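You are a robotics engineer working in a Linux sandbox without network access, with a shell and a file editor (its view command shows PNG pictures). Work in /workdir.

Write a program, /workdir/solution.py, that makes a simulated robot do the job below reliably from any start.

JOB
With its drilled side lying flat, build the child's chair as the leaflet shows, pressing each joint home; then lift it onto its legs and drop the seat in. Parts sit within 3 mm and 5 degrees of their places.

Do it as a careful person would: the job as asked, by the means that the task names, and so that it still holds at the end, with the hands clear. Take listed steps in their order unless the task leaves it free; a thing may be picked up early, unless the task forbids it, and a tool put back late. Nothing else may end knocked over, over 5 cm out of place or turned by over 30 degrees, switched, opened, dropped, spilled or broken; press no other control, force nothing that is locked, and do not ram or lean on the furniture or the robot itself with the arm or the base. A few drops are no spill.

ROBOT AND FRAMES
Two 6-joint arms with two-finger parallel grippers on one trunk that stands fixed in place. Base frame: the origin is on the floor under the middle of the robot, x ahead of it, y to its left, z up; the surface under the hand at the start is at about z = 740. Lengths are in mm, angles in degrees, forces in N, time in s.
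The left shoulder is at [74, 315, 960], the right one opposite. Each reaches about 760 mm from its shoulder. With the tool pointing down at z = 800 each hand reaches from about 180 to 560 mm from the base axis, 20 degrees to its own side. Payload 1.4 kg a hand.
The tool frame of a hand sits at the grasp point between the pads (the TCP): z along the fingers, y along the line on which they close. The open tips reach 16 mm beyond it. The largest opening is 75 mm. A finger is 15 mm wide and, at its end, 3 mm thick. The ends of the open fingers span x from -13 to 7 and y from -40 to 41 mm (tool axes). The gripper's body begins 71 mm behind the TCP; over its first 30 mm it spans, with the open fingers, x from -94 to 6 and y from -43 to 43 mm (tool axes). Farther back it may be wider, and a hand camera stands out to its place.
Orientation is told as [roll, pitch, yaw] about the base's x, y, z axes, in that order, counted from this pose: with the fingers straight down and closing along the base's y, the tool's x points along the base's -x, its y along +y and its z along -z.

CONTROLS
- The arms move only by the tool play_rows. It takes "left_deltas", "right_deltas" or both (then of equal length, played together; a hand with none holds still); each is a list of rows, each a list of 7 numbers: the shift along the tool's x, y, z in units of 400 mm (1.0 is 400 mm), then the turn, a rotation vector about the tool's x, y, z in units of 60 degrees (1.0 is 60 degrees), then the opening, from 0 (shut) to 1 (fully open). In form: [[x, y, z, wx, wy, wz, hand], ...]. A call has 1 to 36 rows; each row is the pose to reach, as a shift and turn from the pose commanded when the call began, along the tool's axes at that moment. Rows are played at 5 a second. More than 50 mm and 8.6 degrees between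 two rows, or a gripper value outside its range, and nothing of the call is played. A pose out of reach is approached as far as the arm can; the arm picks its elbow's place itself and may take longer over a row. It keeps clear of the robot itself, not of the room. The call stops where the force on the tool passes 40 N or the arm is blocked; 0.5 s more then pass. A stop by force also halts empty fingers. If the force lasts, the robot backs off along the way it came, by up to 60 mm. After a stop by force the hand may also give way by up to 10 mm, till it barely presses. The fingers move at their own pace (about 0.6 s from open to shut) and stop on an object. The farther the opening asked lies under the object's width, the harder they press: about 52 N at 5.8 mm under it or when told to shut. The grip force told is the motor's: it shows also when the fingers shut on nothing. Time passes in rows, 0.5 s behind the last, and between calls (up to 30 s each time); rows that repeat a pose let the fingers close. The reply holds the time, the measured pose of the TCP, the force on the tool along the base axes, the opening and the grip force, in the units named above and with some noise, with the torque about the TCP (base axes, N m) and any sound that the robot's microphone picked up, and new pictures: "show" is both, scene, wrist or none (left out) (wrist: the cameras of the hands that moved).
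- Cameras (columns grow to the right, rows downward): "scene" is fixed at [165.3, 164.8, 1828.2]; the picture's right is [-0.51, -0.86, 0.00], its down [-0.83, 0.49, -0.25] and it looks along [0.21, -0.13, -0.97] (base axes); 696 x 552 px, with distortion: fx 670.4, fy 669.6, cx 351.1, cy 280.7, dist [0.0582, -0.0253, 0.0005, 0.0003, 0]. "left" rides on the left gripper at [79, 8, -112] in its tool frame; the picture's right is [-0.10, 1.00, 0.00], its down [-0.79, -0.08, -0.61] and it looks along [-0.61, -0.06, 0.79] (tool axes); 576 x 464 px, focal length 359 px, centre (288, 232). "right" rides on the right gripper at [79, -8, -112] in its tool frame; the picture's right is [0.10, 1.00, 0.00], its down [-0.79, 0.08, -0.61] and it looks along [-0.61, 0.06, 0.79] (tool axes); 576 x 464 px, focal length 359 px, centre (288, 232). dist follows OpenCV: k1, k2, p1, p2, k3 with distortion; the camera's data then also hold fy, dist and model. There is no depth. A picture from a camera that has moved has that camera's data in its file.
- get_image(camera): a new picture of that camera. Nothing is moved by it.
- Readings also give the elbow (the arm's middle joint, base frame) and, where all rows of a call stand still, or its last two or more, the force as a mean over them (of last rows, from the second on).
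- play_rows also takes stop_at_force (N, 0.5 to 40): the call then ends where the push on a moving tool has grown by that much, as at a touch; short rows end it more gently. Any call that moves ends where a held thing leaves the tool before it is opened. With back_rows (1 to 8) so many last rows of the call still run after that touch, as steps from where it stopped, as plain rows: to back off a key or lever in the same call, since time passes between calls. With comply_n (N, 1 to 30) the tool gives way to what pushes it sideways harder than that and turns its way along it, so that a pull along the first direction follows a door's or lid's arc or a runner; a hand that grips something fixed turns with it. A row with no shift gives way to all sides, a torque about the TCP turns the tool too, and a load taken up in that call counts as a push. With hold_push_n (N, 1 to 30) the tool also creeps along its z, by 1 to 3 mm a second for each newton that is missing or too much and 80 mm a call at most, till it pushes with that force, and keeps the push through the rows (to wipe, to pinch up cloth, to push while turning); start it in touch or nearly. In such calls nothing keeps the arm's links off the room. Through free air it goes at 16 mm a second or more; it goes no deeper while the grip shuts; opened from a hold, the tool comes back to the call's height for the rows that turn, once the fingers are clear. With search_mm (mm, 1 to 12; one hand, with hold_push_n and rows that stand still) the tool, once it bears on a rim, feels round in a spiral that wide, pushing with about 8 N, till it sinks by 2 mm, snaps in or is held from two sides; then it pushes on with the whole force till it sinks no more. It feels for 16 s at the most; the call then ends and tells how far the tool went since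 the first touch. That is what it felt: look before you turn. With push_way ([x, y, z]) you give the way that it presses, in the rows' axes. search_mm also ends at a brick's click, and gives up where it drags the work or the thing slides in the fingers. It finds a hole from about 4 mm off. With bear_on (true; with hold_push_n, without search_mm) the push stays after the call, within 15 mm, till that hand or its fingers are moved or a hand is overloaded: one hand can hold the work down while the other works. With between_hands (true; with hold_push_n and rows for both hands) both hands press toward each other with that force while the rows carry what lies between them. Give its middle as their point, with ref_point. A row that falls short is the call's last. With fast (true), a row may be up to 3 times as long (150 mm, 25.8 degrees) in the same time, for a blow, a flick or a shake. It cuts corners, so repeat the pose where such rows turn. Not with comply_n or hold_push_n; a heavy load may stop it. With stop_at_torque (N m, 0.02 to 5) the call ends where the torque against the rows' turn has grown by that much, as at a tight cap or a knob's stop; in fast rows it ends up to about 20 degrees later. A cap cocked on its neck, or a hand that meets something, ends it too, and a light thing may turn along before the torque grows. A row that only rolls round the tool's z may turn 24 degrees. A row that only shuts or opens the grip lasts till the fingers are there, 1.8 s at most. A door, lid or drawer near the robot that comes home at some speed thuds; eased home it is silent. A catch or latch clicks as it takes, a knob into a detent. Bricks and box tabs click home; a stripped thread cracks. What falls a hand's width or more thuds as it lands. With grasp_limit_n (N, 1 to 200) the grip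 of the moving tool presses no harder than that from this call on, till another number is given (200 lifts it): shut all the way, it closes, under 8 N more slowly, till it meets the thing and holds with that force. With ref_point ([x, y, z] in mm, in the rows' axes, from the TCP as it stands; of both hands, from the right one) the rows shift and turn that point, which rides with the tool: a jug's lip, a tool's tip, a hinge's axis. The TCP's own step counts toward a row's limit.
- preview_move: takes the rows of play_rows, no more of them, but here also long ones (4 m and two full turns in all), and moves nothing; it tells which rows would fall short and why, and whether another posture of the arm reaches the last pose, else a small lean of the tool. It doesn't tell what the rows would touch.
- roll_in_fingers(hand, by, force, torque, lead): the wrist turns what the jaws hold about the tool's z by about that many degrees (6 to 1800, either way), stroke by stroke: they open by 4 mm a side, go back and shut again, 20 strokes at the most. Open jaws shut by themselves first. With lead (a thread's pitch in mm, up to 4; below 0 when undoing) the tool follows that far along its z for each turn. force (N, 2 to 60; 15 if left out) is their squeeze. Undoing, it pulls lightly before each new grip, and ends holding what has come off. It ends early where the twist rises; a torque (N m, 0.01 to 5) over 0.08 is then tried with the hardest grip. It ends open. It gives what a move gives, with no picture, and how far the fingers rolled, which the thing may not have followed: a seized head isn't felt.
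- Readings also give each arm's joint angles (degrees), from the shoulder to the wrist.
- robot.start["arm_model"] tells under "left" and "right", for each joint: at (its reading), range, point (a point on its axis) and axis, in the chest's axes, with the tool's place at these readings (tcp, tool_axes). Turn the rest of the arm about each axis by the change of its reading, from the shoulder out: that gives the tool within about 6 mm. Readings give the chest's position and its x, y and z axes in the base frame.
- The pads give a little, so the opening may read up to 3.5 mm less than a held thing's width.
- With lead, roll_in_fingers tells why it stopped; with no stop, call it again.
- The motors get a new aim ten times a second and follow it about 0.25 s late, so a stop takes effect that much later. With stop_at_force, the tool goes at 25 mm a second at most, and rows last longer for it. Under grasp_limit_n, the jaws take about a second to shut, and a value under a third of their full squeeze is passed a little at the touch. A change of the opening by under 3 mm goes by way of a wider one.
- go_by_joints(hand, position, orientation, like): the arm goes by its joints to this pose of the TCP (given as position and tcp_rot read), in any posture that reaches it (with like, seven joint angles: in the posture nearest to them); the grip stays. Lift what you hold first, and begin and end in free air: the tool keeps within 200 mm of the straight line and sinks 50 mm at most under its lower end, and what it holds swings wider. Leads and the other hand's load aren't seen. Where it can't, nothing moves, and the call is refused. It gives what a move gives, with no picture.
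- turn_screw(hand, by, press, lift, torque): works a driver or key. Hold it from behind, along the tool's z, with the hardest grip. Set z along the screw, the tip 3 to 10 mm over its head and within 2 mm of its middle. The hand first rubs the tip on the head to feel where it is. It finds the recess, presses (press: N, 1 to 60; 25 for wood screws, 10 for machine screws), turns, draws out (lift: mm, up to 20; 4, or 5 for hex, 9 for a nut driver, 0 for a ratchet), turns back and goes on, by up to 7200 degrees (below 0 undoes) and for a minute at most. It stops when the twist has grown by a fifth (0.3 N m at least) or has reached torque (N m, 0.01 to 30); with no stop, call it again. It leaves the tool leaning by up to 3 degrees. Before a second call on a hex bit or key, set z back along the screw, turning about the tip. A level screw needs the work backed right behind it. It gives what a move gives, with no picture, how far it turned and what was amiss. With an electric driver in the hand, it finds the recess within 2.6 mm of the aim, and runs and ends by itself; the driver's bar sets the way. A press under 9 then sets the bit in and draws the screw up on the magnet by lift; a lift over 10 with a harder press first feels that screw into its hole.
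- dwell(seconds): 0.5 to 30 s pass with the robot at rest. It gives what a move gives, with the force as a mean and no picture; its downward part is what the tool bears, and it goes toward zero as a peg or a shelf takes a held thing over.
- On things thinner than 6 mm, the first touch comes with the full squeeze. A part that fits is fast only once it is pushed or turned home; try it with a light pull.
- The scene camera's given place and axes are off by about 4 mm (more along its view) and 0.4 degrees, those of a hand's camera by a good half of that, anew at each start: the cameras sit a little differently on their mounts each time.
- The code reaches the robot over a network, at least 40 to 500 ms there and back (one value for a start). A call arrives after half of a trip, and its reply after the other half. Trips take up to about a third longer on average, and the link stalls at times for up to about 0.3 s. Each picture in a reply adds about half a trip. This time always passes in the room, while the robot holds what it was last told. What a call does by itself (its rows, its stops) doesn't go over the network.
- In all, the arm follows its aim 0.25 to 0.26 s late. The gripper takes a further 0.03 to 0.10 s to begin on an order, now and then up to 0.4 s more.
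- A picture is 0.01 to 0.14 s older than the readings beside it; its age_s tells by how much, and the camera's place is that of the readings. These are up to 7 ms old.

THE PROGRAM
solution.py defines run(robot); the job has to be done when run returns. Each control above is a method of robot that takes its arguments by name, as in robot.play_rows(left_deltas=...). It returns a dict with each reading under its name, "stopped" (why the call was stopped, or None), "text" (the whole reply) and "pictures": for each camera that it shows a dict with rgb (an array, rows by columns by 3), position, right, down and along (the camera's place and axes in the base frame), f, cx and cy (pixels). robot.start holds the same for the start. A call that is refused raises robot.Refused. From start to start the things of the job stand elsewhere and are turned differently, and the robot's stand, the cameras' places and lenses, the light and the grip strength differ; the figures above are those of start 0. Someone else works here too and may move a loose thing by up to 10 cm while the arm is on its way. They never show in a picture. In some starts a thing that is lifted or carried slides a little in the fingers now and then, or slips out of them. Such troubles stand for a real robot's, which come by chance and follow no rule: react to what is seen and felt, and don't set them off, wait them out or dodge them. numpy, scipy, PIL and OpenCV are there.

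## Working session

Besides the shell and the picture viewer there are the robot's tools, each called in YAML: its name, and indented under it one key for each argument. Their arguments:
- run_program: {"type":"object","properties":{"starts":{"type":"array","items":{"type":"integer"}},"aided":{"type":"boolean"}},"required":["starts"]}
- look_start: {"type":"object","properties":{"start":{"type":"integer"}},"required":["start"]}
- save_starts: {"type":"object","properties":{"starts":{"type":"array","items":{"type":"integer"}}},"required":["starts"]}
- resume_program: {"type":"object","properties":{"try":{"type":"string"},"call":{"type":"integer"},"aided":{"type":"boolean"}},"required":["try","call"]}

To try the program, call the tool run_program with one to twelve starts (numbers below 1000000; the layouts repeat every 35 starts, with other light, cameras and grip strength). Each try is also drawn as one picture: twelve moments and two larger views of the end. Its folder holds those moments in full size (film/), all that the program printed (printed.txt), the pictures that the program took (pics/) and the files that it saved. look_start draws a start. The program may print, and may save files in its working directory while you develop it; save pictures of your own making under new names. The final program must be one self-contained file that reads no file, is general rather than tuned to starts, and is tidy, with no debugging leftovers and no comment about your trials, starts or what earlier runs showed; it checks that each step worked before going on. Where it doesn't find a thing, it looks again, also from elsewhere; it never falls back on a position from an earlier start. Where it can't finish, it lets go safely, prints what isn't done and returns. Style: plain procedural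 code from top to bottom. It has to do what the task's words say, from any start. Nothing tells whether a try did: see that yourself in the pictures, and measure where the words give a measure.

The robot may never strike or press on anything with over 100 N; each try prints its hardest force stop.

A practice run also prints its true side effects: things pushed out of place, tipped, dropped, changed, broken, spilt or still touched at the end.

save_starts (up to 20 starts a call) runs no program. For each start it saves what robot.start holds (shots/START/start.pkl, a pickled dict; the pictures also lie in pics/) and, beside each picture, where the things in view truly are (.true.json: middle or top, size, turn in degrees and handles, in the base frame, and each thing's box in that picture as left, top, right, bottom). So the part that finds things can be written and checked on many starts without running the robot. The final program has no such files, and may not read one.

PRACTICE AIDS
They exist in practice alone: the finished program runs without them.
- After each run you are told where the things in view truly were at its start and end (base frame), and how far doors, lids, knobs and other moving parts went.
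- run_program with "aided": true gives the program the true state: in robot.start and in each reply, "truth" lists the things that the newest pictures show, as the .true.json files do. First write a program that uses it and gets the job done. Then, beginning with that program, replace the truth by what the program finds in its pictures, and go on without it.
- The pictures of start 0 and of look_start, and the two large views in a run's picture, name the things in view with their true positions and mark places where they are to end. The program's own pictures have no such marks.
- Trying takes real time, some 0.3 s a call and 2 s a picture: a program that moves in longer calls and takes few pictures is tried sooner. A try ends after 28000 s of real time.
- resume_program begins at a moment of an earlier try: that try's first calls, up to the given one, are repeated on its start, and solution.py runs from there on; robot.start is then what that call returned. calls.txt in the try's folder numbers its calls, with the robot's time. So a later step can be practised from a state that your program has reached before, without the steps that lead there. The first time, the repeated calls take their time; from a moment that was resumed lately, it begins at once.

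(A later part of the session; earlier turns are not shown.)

```bash
cd /workdir && ls -la . src dev runs | head -120 && wc -l src/*.py
```

```text
.:
total 120
drwxr-xr-x 10 agent agent  4096 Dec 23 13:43 .
drwxr-xr-x 22 root  root   4096 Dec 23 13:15 ..
drwxr-xr-x  2 agent agent  4096 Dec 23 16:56 __pycache__
drwxr-xr-x  2 agent agent  4096 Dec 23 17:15 dev
drwxr-xr-x  2 agent agent  4096 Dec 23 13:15 pics
drwxr-xr-x 41 agent agent  4096 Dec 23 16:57 runs
drwxr-xr-x 37 agent agent  4096 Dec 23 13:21 shots
-rw-r--r--  1 agent agent 78609 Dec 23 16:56 solution.py
drwxr-xr-x  2 agent agent  4096 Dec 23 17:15 src
drwxr-xr-x  3 agent agent  4096 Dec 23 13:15 start0
drwxr-xr-x  2 agent agent  4096 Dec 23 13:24 v

dev:
total 7080
drwxr-xr-x  2 agent agent    4096 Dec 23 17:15 .
drwxr-xr-x 10 agent agent    4096 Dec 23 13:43 ..
-rw-r--r--  1 agent agent     967 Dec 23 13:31 c1.py
-rw-r--r--  1 agent agent    1241 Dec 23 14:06 dims.py
-rw-r--r--  1 agent agent    2680 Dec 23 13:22 e1.py
-rw-r--r--  1 agent agent     349 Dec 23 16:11 e10.py
-rw-r--r--  1 agent agent    1057 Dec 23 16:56 e11.py
-rw-r--r--  1 agent agent    1813 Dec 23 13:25 e2.py
-rw-r--r--  1 agent agent    2308 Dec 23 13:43 e3.py
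-rw-r--r--  1 agent agent    2735 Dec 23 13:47 e4.py
-rw-r--r--  1 agent agent    1654 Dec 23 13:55 e5.py
-rw-r--r--  1 agent agent     958 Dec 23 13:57 e6.py
-rw-r--r--  1 agent agent     200 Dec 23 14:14 e7.py
-rw-r--r--  1 agent agent    1304 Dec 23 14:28 e8.py
-rw-r--r--  1 agent agent     216 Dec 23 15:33 e9.py
-rw-r--r--  1 agent agent    1194 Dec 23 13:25 eb.py
-rw-r--r--  1 agent agent    3136 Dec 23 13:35 f1.py
-rw-r--r--  1 agent agent    3088 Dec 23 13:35 f2.py
-rw-r--r--  1 agent agent    2326 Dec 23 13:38 f2b.py
-rw-r--r--  1 agent agent    2543 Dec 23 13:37 f3.py
-rw-r--r--  1 agent agent    2180 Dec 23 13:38 f4.py
-rw-r--r--  1 agent agent    1777 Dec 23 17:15 fake.py
-rw-r--r--  1 agent agent    1748 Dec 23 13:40 g1.py
-rw-r--r--  1 agent agent     871 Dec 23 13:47 h1.py
-rw-r--r--  1 agent agent    1060 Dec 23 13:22 k0.py
-rw-r--r--  1 agent agent    2459 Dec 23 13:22 kin.py
-rw-r--r--  1 agent agent     577 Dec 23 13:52 l1.py
-rw-r--r--  1 agent agent    1577 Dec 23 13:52 l2.py
-rw-r--r--  1 agent agent     573 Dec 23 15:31 layouts.py
-rwxr-xr-x  1 agent agent     575 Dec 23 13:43 mk.sh
-rw-r--r--  1 agent agent     519 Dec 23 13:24 mont.py
-rw-r--r--  1 agent agent 2457207 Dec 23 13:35 obs0.pkl
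-rw-r--r--  1 agent agent 2302300 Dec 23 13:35 obs1.pkl
-rw-r--r--  1 agent agent 2302300 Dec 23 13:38 obs2.pkl
-rw-r--r--  1 agent agent     344 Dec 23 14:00 off.py
-rw-r--r--  1 agent agent     470 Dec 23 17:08 pic.py
-rw-r--r--  1 agent agent    1111 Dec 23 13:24 r1.py
-rw-r--r--  1 agent agent    1410 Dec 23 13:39 r2.py
-rw-r--r--  1 agent agent    1897 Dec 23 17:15 sim.py
-rw-r--r--  1 agent agent     128 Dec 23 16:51 sub.py
-rw-r--r--  1 agent agent    1883 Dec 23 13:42 t1.py
-rw-r--r--  1 agent agent    1980 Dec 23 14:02 t2.py
-rw-r--r--  1 agent agent    2492 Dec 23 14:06 t3.py
-rw-r--r--  1 agent agent     493 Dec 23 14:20 t4.py
-rw-r--r--  1 agent agent    3283 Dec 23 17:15 trace.py
-rw-r--r--  1 agent agent    6135 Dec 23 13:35 vis0.py

runs:
total 172
drwxr-xr-x 41 agent agent  4096 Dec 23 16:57 .
drwxr-xr-x 10 agent agent  4096 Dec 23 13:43 ..
drwxr-xr-x  4 agent agent  4096 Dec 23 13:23 003_start0
drwxr-xr-x  4 agent agent  4096 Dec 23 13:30 004_start0
drwxr-xr-x  4 agent agent  4096 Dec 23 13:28 004_start5
drwxr-xr-x  4 agent agent  4096 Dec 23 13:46 005_start0
drwxr-xr-x  4 agent agent  4096 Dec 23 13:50 006_start0
drwxr-xr-x  4 agent agent  4096 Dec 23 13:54 007_start0
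drwxr-xr-x  4 agent agent  4096 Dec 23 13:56 008_start0
drwxr-xr-x  4 agent agent  4096 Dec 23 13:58 009_start0
drwxr-xr-x  3 agent agent  4096 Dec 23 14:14 009_start11
drwxr-xr-x  3 agent agent  4096 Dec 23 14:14 009_start15
drwxr-xr-x  3 agent agent  4096 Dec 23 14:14 009_start16
drwxr-xr-x  4 agent agent  4096 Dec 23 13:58 009_start21
drwxr-xr-x  4 agent agent  4096 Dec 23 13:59 009_start24
drwxr-xr-x  4 agent agent  4096 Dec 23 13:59 009_start27
drwxr-xr-x  3 agent agent  4096 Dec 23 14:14 009_start3
drwxr-xr-x  4 agent agent  4096 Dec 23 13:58 009_start30
drwxr-xr-x  4 agent agent  4096 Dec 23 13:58 009_start31
drwxr-xr-x  4 agent agent  4096 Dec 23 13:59 009_start4
drwxr-xr-x  4 agent agent  4096 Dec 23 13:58 009_start8
drwxr-xr-x  4 agent agent  4096 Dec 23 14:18 010_start0
drwxr-xr-x  4 agent agent  4096 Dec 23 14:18 010_start21
drwxr-xr-x  4 agent agent  4096 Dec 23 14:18 010_start27
drwxr-xr-x  4 agent agent  4096 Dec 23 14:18 010_start31
drwxr-xr-x  4 agent agent  4096 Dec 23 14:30 011_start0
drwxr-xr-x  4 agent agent  4096 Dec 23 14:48 012_start0
drwxr-xr-x  4 agent agent  4096 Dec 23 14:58 013_start0
drwxr-xr-x  4 agent agent  4096 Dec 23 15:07 014_start0
drwxr-xr-x  4 agent agent  4096 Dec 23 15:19 015_start0
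drwxr-xr-x  4 agent agent  4096 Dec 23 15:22 016_start0
drwxr-xr-x  4 agent agent  4096 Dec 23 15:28 017_start0
drwxr-xr-x  4 agent agent  4096 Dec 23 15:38 018_start0
drwxr-xr-x  4 agent agent  4096 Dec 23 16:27 019_start0
drwxr-xr-x  4 agent agent 12288 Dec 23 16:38 019_start16
drwxr-xr-x  4 agent agent  4096 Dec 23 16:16 019_start24
drwxr-xr-x  4 agent agent  4096 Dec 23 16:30 019_start5
drwxr-xr-x  4 agent agent  4096 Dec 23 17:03 020_start0
drwxr-xr-x  4 agent agent  4096 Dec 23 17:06 020_start12
drwxr-xr-x  4 agent agent  4096 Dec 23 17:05 020_start24
drwxr-xr-x  4 agent agent  4096 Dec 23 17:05 020_start7

src:
total 116
drwxr-xr-x  2 agent agent  4096 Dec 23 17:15 .
drwxr-xr-x 10 agent agent  4096 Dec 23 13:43 ..
-rw-r--r--  1 agent agent  4731 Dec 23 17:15 a_geometry.py
-rw-r--r--  1 agent agent  4435 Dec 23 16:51 b_arm.py
-rw-r--r--  1 agent agent  6480 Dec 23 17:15 c_belief.py
-rw-r--r--  1 agent agent 14964 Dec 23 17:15 d_vision.py
-rw-r--r--  1 agent agent  6121 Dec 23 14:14 d_zfind.py
-rw-r--r--  1 agent agent 10590 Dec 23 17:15 e_motion.py
-rw-r--r--  1 agent agent 11258 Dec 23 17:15 f_look.py
-rw-r--r--  1 agent agent 12712 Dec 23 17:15 g_handle.py
-rw-r--r--  1 agent agent 15081 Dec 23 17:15 h_build.py
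  139 src/a_geometry.py
  103 src/b_arm.py
  168 src/c_belief.py
  274 src/d_vision.py
  121 src/d_zfind.py
  230 src/e_motion.py
  234 src/f_look.py
  283 src/g_handle.py
  312 src/h_build.py
   43 src/i_run.py
 1907 total
```

```bash
cd /workdir && cat src/a_geometry.py src/b_arm.py
```

```text
"""Builds the child's chair on its side, stands it on its legs and drops the seat in.

One Kalman filter holds the places of all parts and the errors of the arms and cameras. It is
fed by matching the parts' outlines with the edges in the pictures. Lengths are mm, angles rad.
"""
import itertools

import cv2
import numpy as np
from scipy.spatial import ConvexHull
from scipy.spatial.transform import Rotation

DEG = np.pi / 180
TABLE = 740.0
UP = np.array([0.0, 0.0, 1.0])
RANDOM = np.random.default_rng(0)


class Mishap(Exception):
    """A step did not work out."""


# ---------------------------------------------------------------- geometry


def rot(axis, angle):
    c, s = np.cos(angle), np.sin(angle)
    if axis == 0:
        return np.array([[1, 0, 0], [0, c, -s], [0, s, c]])
    if axis == 1:
        return np.array([[c, 0, s], [0, 1, 0], [-s, 0, c]])
    return np.array([[c, -s, 0], [s, c, 0], [0, 0, 1]])


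def pose(R, p=(0, 0, 0)):
    T = np.eye(4)
    T[:3, :3], T[:3, 3] = R, p
    return T


def shift(x, y, z):
    T = np.eye(4)
    T[:3, 3] = x, y, z
    return T


def turns(n):
    """A full turn about z in n equal steps."""
    return [pose(rot(2, 2 * np.pi * k / n)) for k in range(n)]


def inv(T):
    return pose(T[:3, :3].T, -T[:3, :3].T @ T[:3, 3])


def apply(T, points):
    return np.asarray(points, float) @ T[:3, :3].T + T[:3, 3]


def twist(v):
    """The pose that a shift v[:3] and a rotation vector v[3:] make."""
    return pose(cv2.Rodrigues(np.array(v[3:], float))[0], v[:3])


def untwist(T):
    return np.r_[T[:3, 3], Rotation.from_matrix(T[:3, :3]).as_rotvec()]


def adjoint(T):
    """Carries a small motion from the frame T into the frame that T is given in."""
    x, y, z = T[:3, 3]
    A = np.zeros((6, 6))
    A[:3, :3] = A[3:, 3:] = T[:3, :3]
    A[:3, 3:] = np.array([[0, -z, y], [z, 0, -x], [-y, x, 0]]) @ T[:3, :3]
    return A


def apart(A, B):
    """Distance and angle between two poses."""
    v = untwist(inv(A) @ B)
    return np.linalg.norm(v[:3]), np.linalg.norm(v[3:])


def heading(T):
    return np.arctan2(T[1, 0], T[0, 0])


def wrapped(angle, period=2 * np.pi):
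    return (angle + period / 2) % period - period / 2


# ---------------------------------------------------------------- shapes

MAT, DARK, PALE, CARD, OTHER = range(5)


def solid(corners, colour):
    """A convex body: its faces, its edges and points strung along these."""
    corners = np.array(corners, float)
    planes = np.unique(ConvexHull(corners).equations.round(5) + 0.0, axis=0)
    on = np.abs(corners @ planes[:, :3].T + planes[:, 3]) < 0.03
    edges, points = [], []
    for a, b in itertools.combinations(range(len(planes)), 2):
        ends = np.flatnonzero(on[:, a] & on[:, b])
        if len(ends) == 2:
            p, q = corners[ends]
            edges.append((*ends, a, b))
            points.append(np.linspace(p, q, min(int(np.linalg.norm(q - p) / 7), 60) + 2))
    middle = corners.mean(0)
    return {"corners": corners, "planes": planes, "edges": np.array(edges), "colour": colour,
            "points": np.unique(np.vstack(points), axis=0), "middle": middle,
            "radius": np.linalg.norm(corners - middle, axis=1).max()}


def box(x, y, z, colour=OTHER):
    """Each extent is a pair of limits or half a width."""
    return solid(list(itertools.product(*[e if np.ndim(e) else (-e, e) for e in (x, y, z)])), colour)


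def turned(profile, colour, x=0, y=0):
    """A round body from (radius, height) pairs."""
    return solid([(x + r * np.cos(a), y + r * np.sin(a), z)
                  for r, z in profile for a in np.arange(12) * np.pi / 6], colour)


# A side frame: x from the feet to the top of the back, y towards the chair's front.
FRAME = [box(200, (-110, -82.1), 9, DARK), box((-200, -10), (82.1, 110), 9, DARK),
         box((-46.1, -10.1), 82.1, (-7, 8.1), PALE), box((-154.8, -135.2), 82.1, (-7.8, 7.2), DARK)]
HOLES = np.array([(-28, 96), (-28, -96), (-115, 96), (-115, -96), (85, -96), (168, -96)], float)
RAIL_WIDTHS = (36, 36, 18, 18, 48, 48)
RAILS = {w: [box(w / 2, 9, 110, PALE if w == 36 else DARK)] for w in RAIL_WIDTHS}
DOWEL = [turned([(3, -20), (4.05, -18.5), (4.05, 18.5), (3, 20)], PALE)]
SOCKETS = np.array(list(itertools.product((-45, 0, 45), (-48, -16, 16, 48))), float)
TRAY = [box(65, 68, (3.5, 4.8), CARD)] + [turned([(9, 4), (9, 21)], CARD, x, y) for x, y in SOCKETS]
# The seat: x towards the chair's back, the origin in the middle of its top.
SEAT = [solid([(x, s * y, z) for x, y in ((-112, 123), (-107, 128), (83.5, 128)) for s in (-1, 1) for z in (-9, 0)], PALE),
        box((83.5, 112), 108, (-9, 0), PALE), box(78, (92, 109), (-23, -9)), box(78, (-109, -92), (-23, -9))]
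SEAT_STAND = [box(48, 55, (-69, -9))]

# ---------------------------------------------------------------- the arms

SIDE = {"left": 1, "right": -1}
PARTNER = {"left": "right", "right": "left"}
AXES = (2, 1, 1, 1, 0, 2)
LOW = np.array([-148, -88, 22, -88, -88, -118]) * DEG
HIGH = np.array([148, 118, 175, 88, 88, 118]) * DEG
STIFFNESS = np.array([80, 80, 80, 10, 10, 10]) * 1000.0
TCP = np.array([44, 0, 166.3])
MASSES = ((1, 1.3, (0, 0, 132)), (2, 0.9, (-55, 0, 122)), (3, 0.45, (-30, 0, 55)),
          (4, 0.35, (0, 0, 10)), (5, 0.6, (10, 0, 75)))
LINKS = {1: [box(36, 36, (0, 230)), box(45, 48, (215, 305))],
         2: [box((-95, -25), 36, (-30, 280))],
         3: [box((-72, 32), 34, (-32, 42)), box((-102, 32), 32, (42, 106))],
         6: [box((-76, -12), 32, (-196, -101)), box((-94, 6), 48, (-101, -69)), box((-16, 80), 14, (-132, -114)),
             box((70, 104), 24, (-138, -104))]}
FINGERS = {s: [solid([(x, s * y, z) for x, z, thick in ((7, 16, 2.5), (-4, 16, 2.5), (7, -15, 7.5), (-30, -15, 7.5))
                      for y in (0, thick)], OTHER),
               solid([(x, s * y, z) for x, z, thick in ((7, -15, 7.5), (-30, -15, 7.5), (7, -53, 24), (-66, -53, 24),
                                                        (7, -69, 24), (-80, -69, 24)) for y in (0, thick)], OTHER)]
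           for s in (-1, 1)}
FINGERS[-1].append(box((-10, 8), (0, 38), (-76, -63)))
TRUNK = [box((-80, 160), 450, (825, 872)), box((-90, -10), 40, (872, 1700))]


def shoulder(hand):
    return np.array([60.0, 300 * SIDE[hand], 960])


def fingers(T, gap):
    return [(T @ shift(0, s * gap / 2, 0), FINGERS[s]) for s in (-1, 1)]


def chain(hand, q):
    """The frames of the six links and of the tool."""
    frames = [pose(rot(2, q[0]), shoulder(hand))]
    for k, offset in enumerate(((20, 0, 0), (0, 0, 264), (-60, 0, 245), (0, 0, 74), (0, 0, 0)), 1):
        frames.append(frames[-1] @ pose(rot(AXES[k], q[k]), offset))
    return frames + [frames[-1] @ shift(*TCP)]


def forward(hand, q):
    return chain(hand, q)[6]


def inverse(hand, T):
    """Joint angles for a tool pose; a pose too far away gives a stretched elbow."""
    w = T[:3, 3] - T[:3, :3] @ TCP - shoulder(hand)
    swing = np.arctan2(w[1], w[0])
    M = rot(2, -swing) @ T[:3, :3]
    pitch = np.arctan2(M[0, 2], M[2, 2]) % (2 * np.pi)
    r, h = np.hypot(w[0], w[1]) - 20 - 74 * np.sin(pitch), w[2] - 74 * np.cos(pitch)
    fore = np.hypot(60, 245)
    bend = np.arccos(np.clip((r * r + h * h - 264 ** 2 - fore ** 2) / (2 * 264 * fore), -1, 1))
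    upper = np.arctan2(r, h) - np.arctan2(fore * np.sin(bend), 264 + fore * np.cos(bend))
    elbow = bend + np.arctan2(60, 245)
    return np.array([swing, upper, elbow, pitch - upper - elbow,
                     -np.arcsin(np.clip(M[1, 2], -1, 1)), np.arctan2(M[1, 0], M[1, 1])])


def leeway(q):
    """How far the joint nearest to its end is from it."""
    return min((q - LOW).min(), (HIGH - q).min())


def screws(frames):
    """The small motion about the base's origin that each joint makes, as columns."""
    frames = np.array(frames[:6])
    axes, points = frames[np.arange(6), :3, AXES].T, frames[:, :3, 3].T
    return np.vstack([points[[1, 2, 0]] * axes[[2, 0, 1]] - points[[2, 0, 1]] * axes[[1, 2, 0]], axes])


def torques(frames, point, force):
    return screws(frames).T @ np.r_[force, np.cross(point, force)]


def error_terms(hand, q, slack):
    """The true joint angles are the readings plus these terms times an arm's unknowns:
    offset, sag, backlash, scale error and a remainder that changes from move to move."""
    frames = chain(hand, q)
    motions, weight = screws(frames), np.zeros(6)
    for k, kg, centre in MASSES:
        x, y, _ = apply(frames[k], centre)
        weight[:k + 1] += kg * 0.00981 * np.dot((-1, -y, x), motions[2:5, :k + 1])
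    return np.tile(np.eye(6), 5) * np.concatenate([np.ones(6), weight, np.clip(slack + weight / 0.05, -1, 1), q, np.ones(6)])


def camera_mount(hand):
    s = SIDE[hand]
    axes = [[-0.0975 * s, 0.9952, 0], [-0.7869, -0.0771 * s, -0.6123], [-0.6094, -0.0597 * s, 0.7906]]
    return pose(Rotation.from_matrix(np.transpose(axes)).as_matrix(), (79.1, 7.8 * s, -111.5))


def tool_pose(point, yaw, lean, roll=0.0):
    """Lean 0 points the fingers down, a quarter turn points them level along yaw."""
    return pose(rot(2, yaw) @ rot(1, np.pi - lean) @ rot(2, roll), point)


def bearing(hand, point):
    d = point - shoulder(hand)
    return np.arctan2(d[1], d[0])
```

```bash
cd /workdir && cat src/c_belief.py src/e_motion.py
```

```text
# ---------------------------------------------------------------- what is known

THINGS = {}
ARMS = {}
LENSES = {}
BELIEF = {"mean": np.zeros(0), "cov": np.zeros((0, 0))}
WOBBLE = np.array([0.06, 0.04, 0.05, 0.12, 0.1, 0.1]) * DEG


def spread(mm, degrees):
    return np.r_[np.broadcast_to(mm, 3), np.broadcast_to(degrees, 3) * DEG]


def lying(mm, degrees):
    return spread((mm, mm, 0.1), (0.03, 0.03, degrees))


def add_unknowns(sigma):
    n = len(BELIEF["mean"])
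    BELIEF["mean"] = np.pad(BELIEF["mean"], (0, len(sigma)))
    BELIEF["cov"] = np.pad(BELIEF["cov"], (0, len(sigma)))
    BELIEF["cov"][n:, n:] = np.diag(np.square(sigma))
    return slice(n, n + len(sigma))


def true_joints(hand, q, slack=0.0):
    return q + error_terms(hand, q, slack) @ BELIEF["mean"][ARMS[hand]["at"]]


def where(name):
    """The pose in the base frame of a thing, a hand or a camera."""
    if name is None:
        return np.eye(4)
    if name in ARMS:
        arm = ARMS[name]
        return where(name + " base") @ forward(name, arm["q"] + arm["terms"] @ BELIEF["mean"][arm["at"]])
    thing = THINGS[name]
    return where(thing["parent"]) @ thing["T"] @ twist(BELIEF["mean"][thing["at"]])


def sensitivity(name):
    """How a pose moves, about the base's origin, with each unknown."""
    if name is None:
        return np.zeros((6, len(BELIEF["mean"])))
    if name in ARMS:
        arm = ARMS[name]
        J = sensitivity(name + " base")
        frames = chain(name, arm["q"] + arm["terms"] @ BELIEF["mean"][arm["at"]])
        J[:, arm["at"]] += adjoint(where(name + " base")) @ screws(frames) @ arm["terms"]
        return J
    J = sensitivity(THINGS[name]["parent"])
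    J[:, THINGS[name]["at"]] += adjoint(where(name))
    return J


def loosen(name, sigma, frame=None):
    """Allows for an unknown motion of a thing, along and about the axes of a frame."""
    T, at = where(name), THINGS[name]["at"]
    A = adjoint(inv(T) @ (shift(*T[:3, 3]) if frame is None else frame)) * sigma
    BELIEF["cov"][at, at] += A @ A.T


def put(name, T, sigma, parent=None, solids=()):
    """Enters a thing at a pose relative to its parent, forgetting where it was."""
    if name not in THINGS:
        THINGS[name] = {"at": add_unknowns(np.zeros(6)), "solids": solids}
    at = THINGS[name]["at"]
    THINGS[name].update(T=T, parent=parent, lost=False, suspect=False)
    BELIEF["mean"][at] = BELIEF["cov"][at] = BELIEF["cov"][:, at] = 0
    loosen(name, sigma)


def attach(name, parent):
    """From now on the thing moves with this parent."""
    T, thing = where(name), THINGS[name]
    A = adjoint(inv(T)) @ (sensitivity(name) - sensitivity(parent))
    BELIEF["cov"][thing["at"]] = A @ BELIEF["cov"]
    BELIEF["cov"][:, thing["at"]] = BELIEF["cov"] @ A.T
    thing.update(T=inv(where(parent)) @ T, parent=parent)


def relabel(name, S):
    """Turns the frame of a symmetric thing within the thing."""
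    A, at = adjoint(inv(S)), THINGS[name]["at"]
    BELIEF["cov"][at] = A @ BELIEF["cov"][at]
    BELIEF["cov"][:, at] = BELIEF["cov"][:, at] @ A.T
    THINGS[name]["T"] = THINGS[name]["T"] @ S


def doubt(name, other, point):
    """The standard deviations of a point of one thing relative to another, along the base's axes."""
    J = (adjoint(shift(*-point)) @ (sensitivity(name) - sensitivity(other)))[:3]
    return np.sqrt(np.abs(np.diag(J @ BELIEF["cov"] @ J.T)))


def rides_on(name, carrier):
    while name in THINGS and name != carrier:
        name = THINGS[name]["parent"]
    return name == carrier


def bodies():
    return [name for name, thing in THINGS.items() if thing["solids"] and not thing["lost"]]


def parts_known():
    return [name for name in bodies() if THINGS[name]["solids"][0]["colour"] != OTHER]


def arm_shapes(hand, q, gap):
    """The (pose, solids) pairs of an arm at these true joint angles; the gripper's body comes first."""
    base = where(hand + " base")
    frames = [base @ T for T in chain(hand, q)]
    return [(frames[k], LINKS[k]) for k in (6, 3, 2, 1)] + fingers(frames[6], gap)


def present_arm(hand):
    arm = ARMS[hand]
    return arm_shapes(hand, arm["q"] + arm["terms"] @ BELIEF["mean"][arm["at"]], arm["gap"])


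def joints_for(hand, T):
    """The joint readings at which the tool truly has this pose."""
    q = inverse(hand, inv(where(hand + " base")) @ T)
    return 2 * q - true_joints(hand, q)


def read_pose(reply, hand):
    R = Rotation.from_euler("xyz", reply[hand + "_tcp_rot"], degrees=True).as_matrix()
    return pose(R @ rot(1, np.pi), reply[hand + "_position"])


def take_readings(reply):
    for hand, arm in ARMS.items():
        q = inverse(hand, read_pose(reply, hand))
        moved = q - arm["q"]
        keep = np.exp(-np.abs(moved).max() / (15 * DEG)) * (0.8 if np.abs(moved).max() > 0.3 * DEG else 0.97)
        last = slice(arm["at"].stop - 6, arm["at"].stop)
        BELIEF["mean"][last] *= keep
        BELIEF["cov"][last] *= keep
        BELIEF["cov"][:, last] *= keep
        BELIEF["cov"][last, last] += np.diag(WOBBLE ** 2) * (1 - keep ** 2)
        slack = np.clip(arm["slack"] - moved / (0.13 * DEG), -1, 1)
        arm.update(q=q, slack=slack, terms=error_terms(hand, q, slack), gap=reply[hand + "_finger_gap"],
                   force=np.array(reply.get(hand + "_mean force", reply[hand + "_force"])))


def begin_belief(start):
    scene = start["pictures"]["scene"]
    axes = Rotation.from_matrix(np.transpose([scene["right"], scene["down"], scene["along"]])).as_matrix()
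    put("scene camera", pose(axes, scene["position"]), spread(5, 0.4))
    put("trunk", np.eye(4), np.zeros(6), solids=TRUNK)
    for hand in SIDE:
        q = inverse(hand, read_pose(start, hand))
        sigma = np.r_[1, 1, 1, 2.5, 2.5, 2.5, 0, 0.06, 0.06, 0.4, 0.4, 0.4, [0.08] * 6, [0.25] * 6] * DEG
        at = add_unknowns(np.r_[sigma, WOBBLE])
        BELIEF["mean"][at][12:18] = np.array([0.13, 0, 0, 0.1, 0.05, 0.05]) * DEG
        ARMS[hand] = {"at": at, "q": q, "aim": q, "slack": np.zeros(6), "bias": np.zeros(6), "opening": 75.0,
                      "holds": None, "burden": (np.zeros(3), 0.0)}
        put(hand + " base", np.eye(4), np.zeros(6))
        loosen(hand + " base", spread(6, (0.5, 0.5, 0.1)), shift(*shoulder(hand)))
    take_readings(start)
    for hand in SIDE:
        put(hand + " camera", camera_mount(hand), spread(1.8, 0.15), hand)
    for camera in ("scene", "left", "right"):
        LENSES[camera] = {"at": add_unknowns([0.002, 0.4, 0.3]), "mat": None}


# ---------------------------------------------------------------- keeping clear

REST = {hand: np.array([60 * s, -25, 85, 70, 0, 0]) * DEG for hand, s in SIDE.items()}
LEVERS = np.array([550, 550, 450, 300, 250, 170])


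def placed(shapes):
    """Solids with their poses and bounding boxes, ready for collision tests."""
    pairs = [(T, s) for T, solids in shapes for s in solids]
    corners = [apply(T, s["corners"]) for T, s in pairs]
    return pairs, np.array([c.min(0) for c in corners]).reshape(-1, 3), np.array([c.max(0) for c in corners]).reshape(-1, 3)


def gap_between(these, those, enough):
    """The least distance between two sets of placed solids, if it is under enough."""
    least = enough
    boxes = np.maximum(these[1][:, None] - those[2], those[1] - these[2][:, None]).max(2)
    for i, j in np.argwhere(boxes < enough):
        if boxes[i, j] < least and least > 0:
            (A, a), (B, b) = these[0][i], those[0][j]
            for M, points, planes in ((inv(B) @ A, a["points"], b["planes"]), (inv(A) @ B, b["points"], a["planes"])):
                planes = planes @ M
                least = min(least, (planes[:, :3] @ points.T + planes[:, 3:]).max(0).min())
    return least


def obstacles(hand, ignore="", partner=True):
    shapes = [(where(n), THINGS[n]["solids"]) for n in bodies() if not rides_on(n, ignore) and not rides_on(n, hand)]
    return placed(shapes + (present_arm(PARTNER[hand]) if partner else []))


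def cargo(carrier):
    """What rides on a hand or a part, the part included, in the carrier's frame."""
    back = inv(where(carrier))
    return [(back @ where(n), THINGS[n]["solids"]) for n in bodies() if rides_on(n, carrier)]


def clearance(hand, q, around, enough, load=(), opening=None):
    """How far the arm at these readings, with its load, stays from the obstacles and the table.
    The fingers and the load may come nearer than the rest, so they count as farther off."""
    if leeway(q) < 0 or np.linalg.norm(forward(hand, q)[:3, 3] - shoulder(hand)) < 180:
        return -1.0
    shapes = arm_shapes(hand, true_joints(hand, q), ARMS[hand]["gap"] if opening is None else opening)
    carried = [(shapes[0][0] @ T, solids) for T, solids in load]
    least = gap_between(placed(carried), placed(shapes[1:4]), enough) if carried else enough
    for mine, grace in ((placed(shapes[:4]), 0), (placed(shapes[4:] + carried), 7)):
        least = grace + gap_between(mine, around, min(least - grace, mine[1][:, 2].min() - TABLE))
        if least <= grace:
            return -1.0
    return least


def wrench(hand, q):
    """The torque, in N mm, with which a hand's burden tries to turn between the pads."""
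    point, weight = ARMS[hand]["burden"]
    return abs(np.cross(point, forward(hand, q)[2, :3])[1]) * weight if weight > 2 else 0


def sweep(a, b):
    """About how far the hand moves between two sets of joint angles."""
    return np.linalg.norm((b - a) * LEVERS, axis=-1)


def joint_line(a, b, step):
    return np.linspace(a, b, int(sweep(a, b) / step) + 2)


def connect(start, goal, free, hints, rounds):
    """Grows random trees of free joint angles from both ends till they meet. Gives the way, or None."""
    trees = [[[start]], [[goal]]]

    def grow(tree, target):
        way = tree[np.argmin(sweep(np.array([way[-1] for way in tree]), target))]
        for q in joint_line(way[-1], target, 20)[1:]:
            if not free(q):
                return way, False
            way = way + [q]
            tree.append(way)
        return way, True

    for k in range(rounds):
        mine, other = trees[k % 2], trees[1 - k % 2]
        target = mine[RANDOM.integers(len(mine))][-1] + RANDOM.normal(size=6) * RANDOM.choice((25, 80, 200)) / LEVERS
        size = len(mine)
        way, _ = grow(mine, np.clip(hints[k] if k < len(hints) else target, LOW + DEG, HIGH - DEG))
        if len(mine) > size:
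            back, met = grow(other, way[-1])
            if met:
                return (way + back[-2::-1])[::1 - 2 * (k % 2)]
    return None


def route(hand, goal):
    """Joint angles to pass through, so that the arm and its load get to the goal without touching."""
    start, around, load = np.clip(ARMS[hand]["q"], LOW, HIGH), obstacles(hand), cargo(hand)
    opening = max(ARMS[hand]["gap"], ARMS[hand]["opening"])
    ends = [(q, clearance(hand, q, around, 30, load, opening)) for q in (start, goal)]
    if ends[1][1] < 0:
        raise Mishap(f"the {hand} arm has no room where it is to go")

    def free(q):
        need = min([margin] + [room - 2 + margin / 200 * sweep(q, end) for end, room in ends])
        return (wrench(hand, q) < max(150, wrench(hand, start) + 50, wrench(hand, goal) + 50)
                and (need <= 0 or clearance(hand, q, around, max(need, 8), load, opening) >= need))

    hints = [inverse(hand, shift(0, 0, height) @ forward(hand, q)) for height in (50, 120, 220) for q in (start, goal)]
    for margin, rounds in ((28, 250), (20, 500), (14, 1500)):
        way = connect(start, goal, free, [goal, start] + hints + [REST[hand]] * 2, rounds)
        if way:
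            corners = [0]
            while corners[-1] < len(way) - 1:
                i = corners[-1]
                leaps = np.unique(np.geomspace(1, len(way) - 1 - i, 9).round().astype(int))[::-1]
                corners.append(next(i + n for n in leaps if n == 1 or all(map(free, RANDOM.permutation(joint_line(way[i], way[i + n], 20))))))
            return [way[i] for i in corners[1:]]
    raise Mishap(f"the {hand} arm finds no free way")


# ---------------------------------------------------------------- moving

TREMOR = np.array([0.35, 0.75, -0.8, 0.55, -0.5, 0.55]) * DEG
HEARD = []


def rows_along(hand, way, pace):
    """Joint aims along a way, at most pace mm apart at the tool, setting off and arriving gently."""
    fine = np.vstack([joint_line(a, b, 20) for a, b in zip(way, way[1:])])
    poses = [forward(hand, q) for q in fine]
    steps = [max(d, a / DEG * 5.8) for d, a in map(apart, poses, poses[1:])]
    gone = np.r_[0, np.cumsum(steps)]
    n = int(gone[-1] / pace + min(2.5, gone[-1] / 8)) + 1
    speed = np.minimum(np.minimum(np.arange(n), np.arange(n)[::-1]) + 0.6, 2.5)
    return np.array([np.interp(np.cumsum(speed) / speed.sum() * gone[-1], gone, joint) for joint in fine.T]).T


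def play(robot, aims, show="none", **options):
    """Plays joint aims for one hand or both. Gives the last reply; its "short" tells whether it ended early."""
    longest = max(len(rows) for rows in aims.values())
    for first in range(0, longest, 36):
        deltas = {}
        for hand, rows in aims.items():
            arm = ARMS[hand]
            part = [rows[min(k, len(rows) - 1)] for k in range(first, min(first + 36, longest))]
            back = inv(forward(hand, arm["aim"]))
            deltas[hand + "_deltas"] = [(untwist(back @ forward(hand, q)) / spread(400, 60)).tolist() + [arm["opening"] / 75]
                                        for q in part]
            arm["aim"] = part[-1]
        reply = robot.play_rows(show=show if first + 36 >= longest else "none", **deltas, **options)
        take_readings(reply)
        HEARD.extend(["snap"] * reply["text"].count("snap"))
        reply["short"] = bool(reply["stopped"]) or "out of reach" in reply["text"]
        if reply["short"]:
            for hand in aims:
                ARMS[hand]["aim"] = ARMS[hand]["q"]
            break
    return reply


def aim_at(hand, q):
    """The aim at which the soft joints come to rest at these readings, under the hand's burden."""
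    frames, (point, weight) = chain(hand, q), ARMS[hand]["burden"]
    return q + ARMS[hand]["bias"] + torques(frames, apply(frames[6], point), UP * weight) / STIFFNESS


def travel(robot, hand, goal, show="none"):
    for _ in range(3):
        way, rows = [ARMS[hand]["q"]] + route(hand, goal), [ARMS[hand]["aim"]]
        pace = 38 / (1 + ARMS[hand]["burden"][1] / 4) if ARMS[hand]["holds"] else 44
        for a, b in zip(way, way[1:]):
            rows.extend(rows_along(hand, rows[-1:] + [aim_at(hand, q) for q in joint_line(a, b, 80)[1:]], pace))
        reply = play(robot, {hand: rows[1:] + rows[-1:] * (show != "none")}, show)
        if not reply["short"]:
            return reply
    raise Mishap(f"the {hand} arm is held up on its way")


def park(robot, hand):
    if np.abs(ARMS[hand]["q"] - REST[hand]).max() > 5 * DEG:
        travel(robot, hand, REST[hand])


def straight(hand, T, pace):
    """Aims that take the tool straight to a pose, by about pace mm a row."""
    A = forward(hand, ARMS[hand]["aim"])
    v = untwist(inv(A) @ forward(hand, aim_at(hand, joints_for(hand, T))))
    n = int((np.linalg.norm(v[:3]) + 200 * np.linalg.norm(v[3:])) / pace) + 2
    return [inverse(hand, A @ twist(v * k / n)) for k in range(1, n + 1)]


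def trembling(rows):
    """Adds a dying tremor, which works the joints loose from their friction."""
    sizes = [1.3] * len(rows) + [1.2, 1.1, 1.0, 0.8, 0]
    rows = rows + rows[-1:] * 5
    return [q + TREMOR * size * (-1) ** (len(rows) - k) for k, (q, size) in enumerate(zip(rows, sizes))]


def glide(robot, hand, T, show="none", pace=14):
    rows = straight(hand, T, pace)
    return play(robot, {hand: rows + rows[-1:] * (show != "none")}, show)


def ease(robot, hand, T, show="none", learn=0.0, pace=7):
    """Goes straight and exactly to a pose. In free air it may learn from how far off the joints end."""
    goal = joints_for(hand, T)
    reply = play(robot, {hand: trembling(straight(hand, T, pace))}, show)
    if not reply["short"]:
        ARMS[hand]["bias"] = np.clip(ARMS[hand]["bias"] + learn * (goal - ARMS[hand]["q"]), -5 * DEG, 5 * DEG)
    note('ease', hand, where(hand)[:3, 3] - T[:3, 3], (ARMS[hand]['q'] - goal) / DEG, 'bias', ARMS[hand]['bias'] / DEG, 'F', ARMS[hand]['force'])  #DEV
    return reply


def set_jaws(robot, hand, opening):
    ARMS[hand]["opening"] = min(opening, 75)
    return play(robot, {hand: [ARMS[hand]["aim"]] * 2})


def press(robot, hand, point, force):
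    """Presses straight down through a point that the hand or its load already touches, and lets up again."""
    arm = ARMS[hand]
    frames = chain(hand, arm["q"])
    give = torques(frames, apply(frames[6] @ inv(where(hand)), point), -UP * force) / STIFFNESS
    rest = arm["aim"]
    rows = list(rows_along(hand, [rest, rest + give], 25))
    play(robot, {hand: rows + rows[-1:] * 5})
    felt = arm["force"][2]
    note('press', force, arm['force'], where(hand)[:3, 3])  #DEV
    play(robot, {hand: rows_along(hand, [arm["aim"], rest], 30)})
    return felt
```

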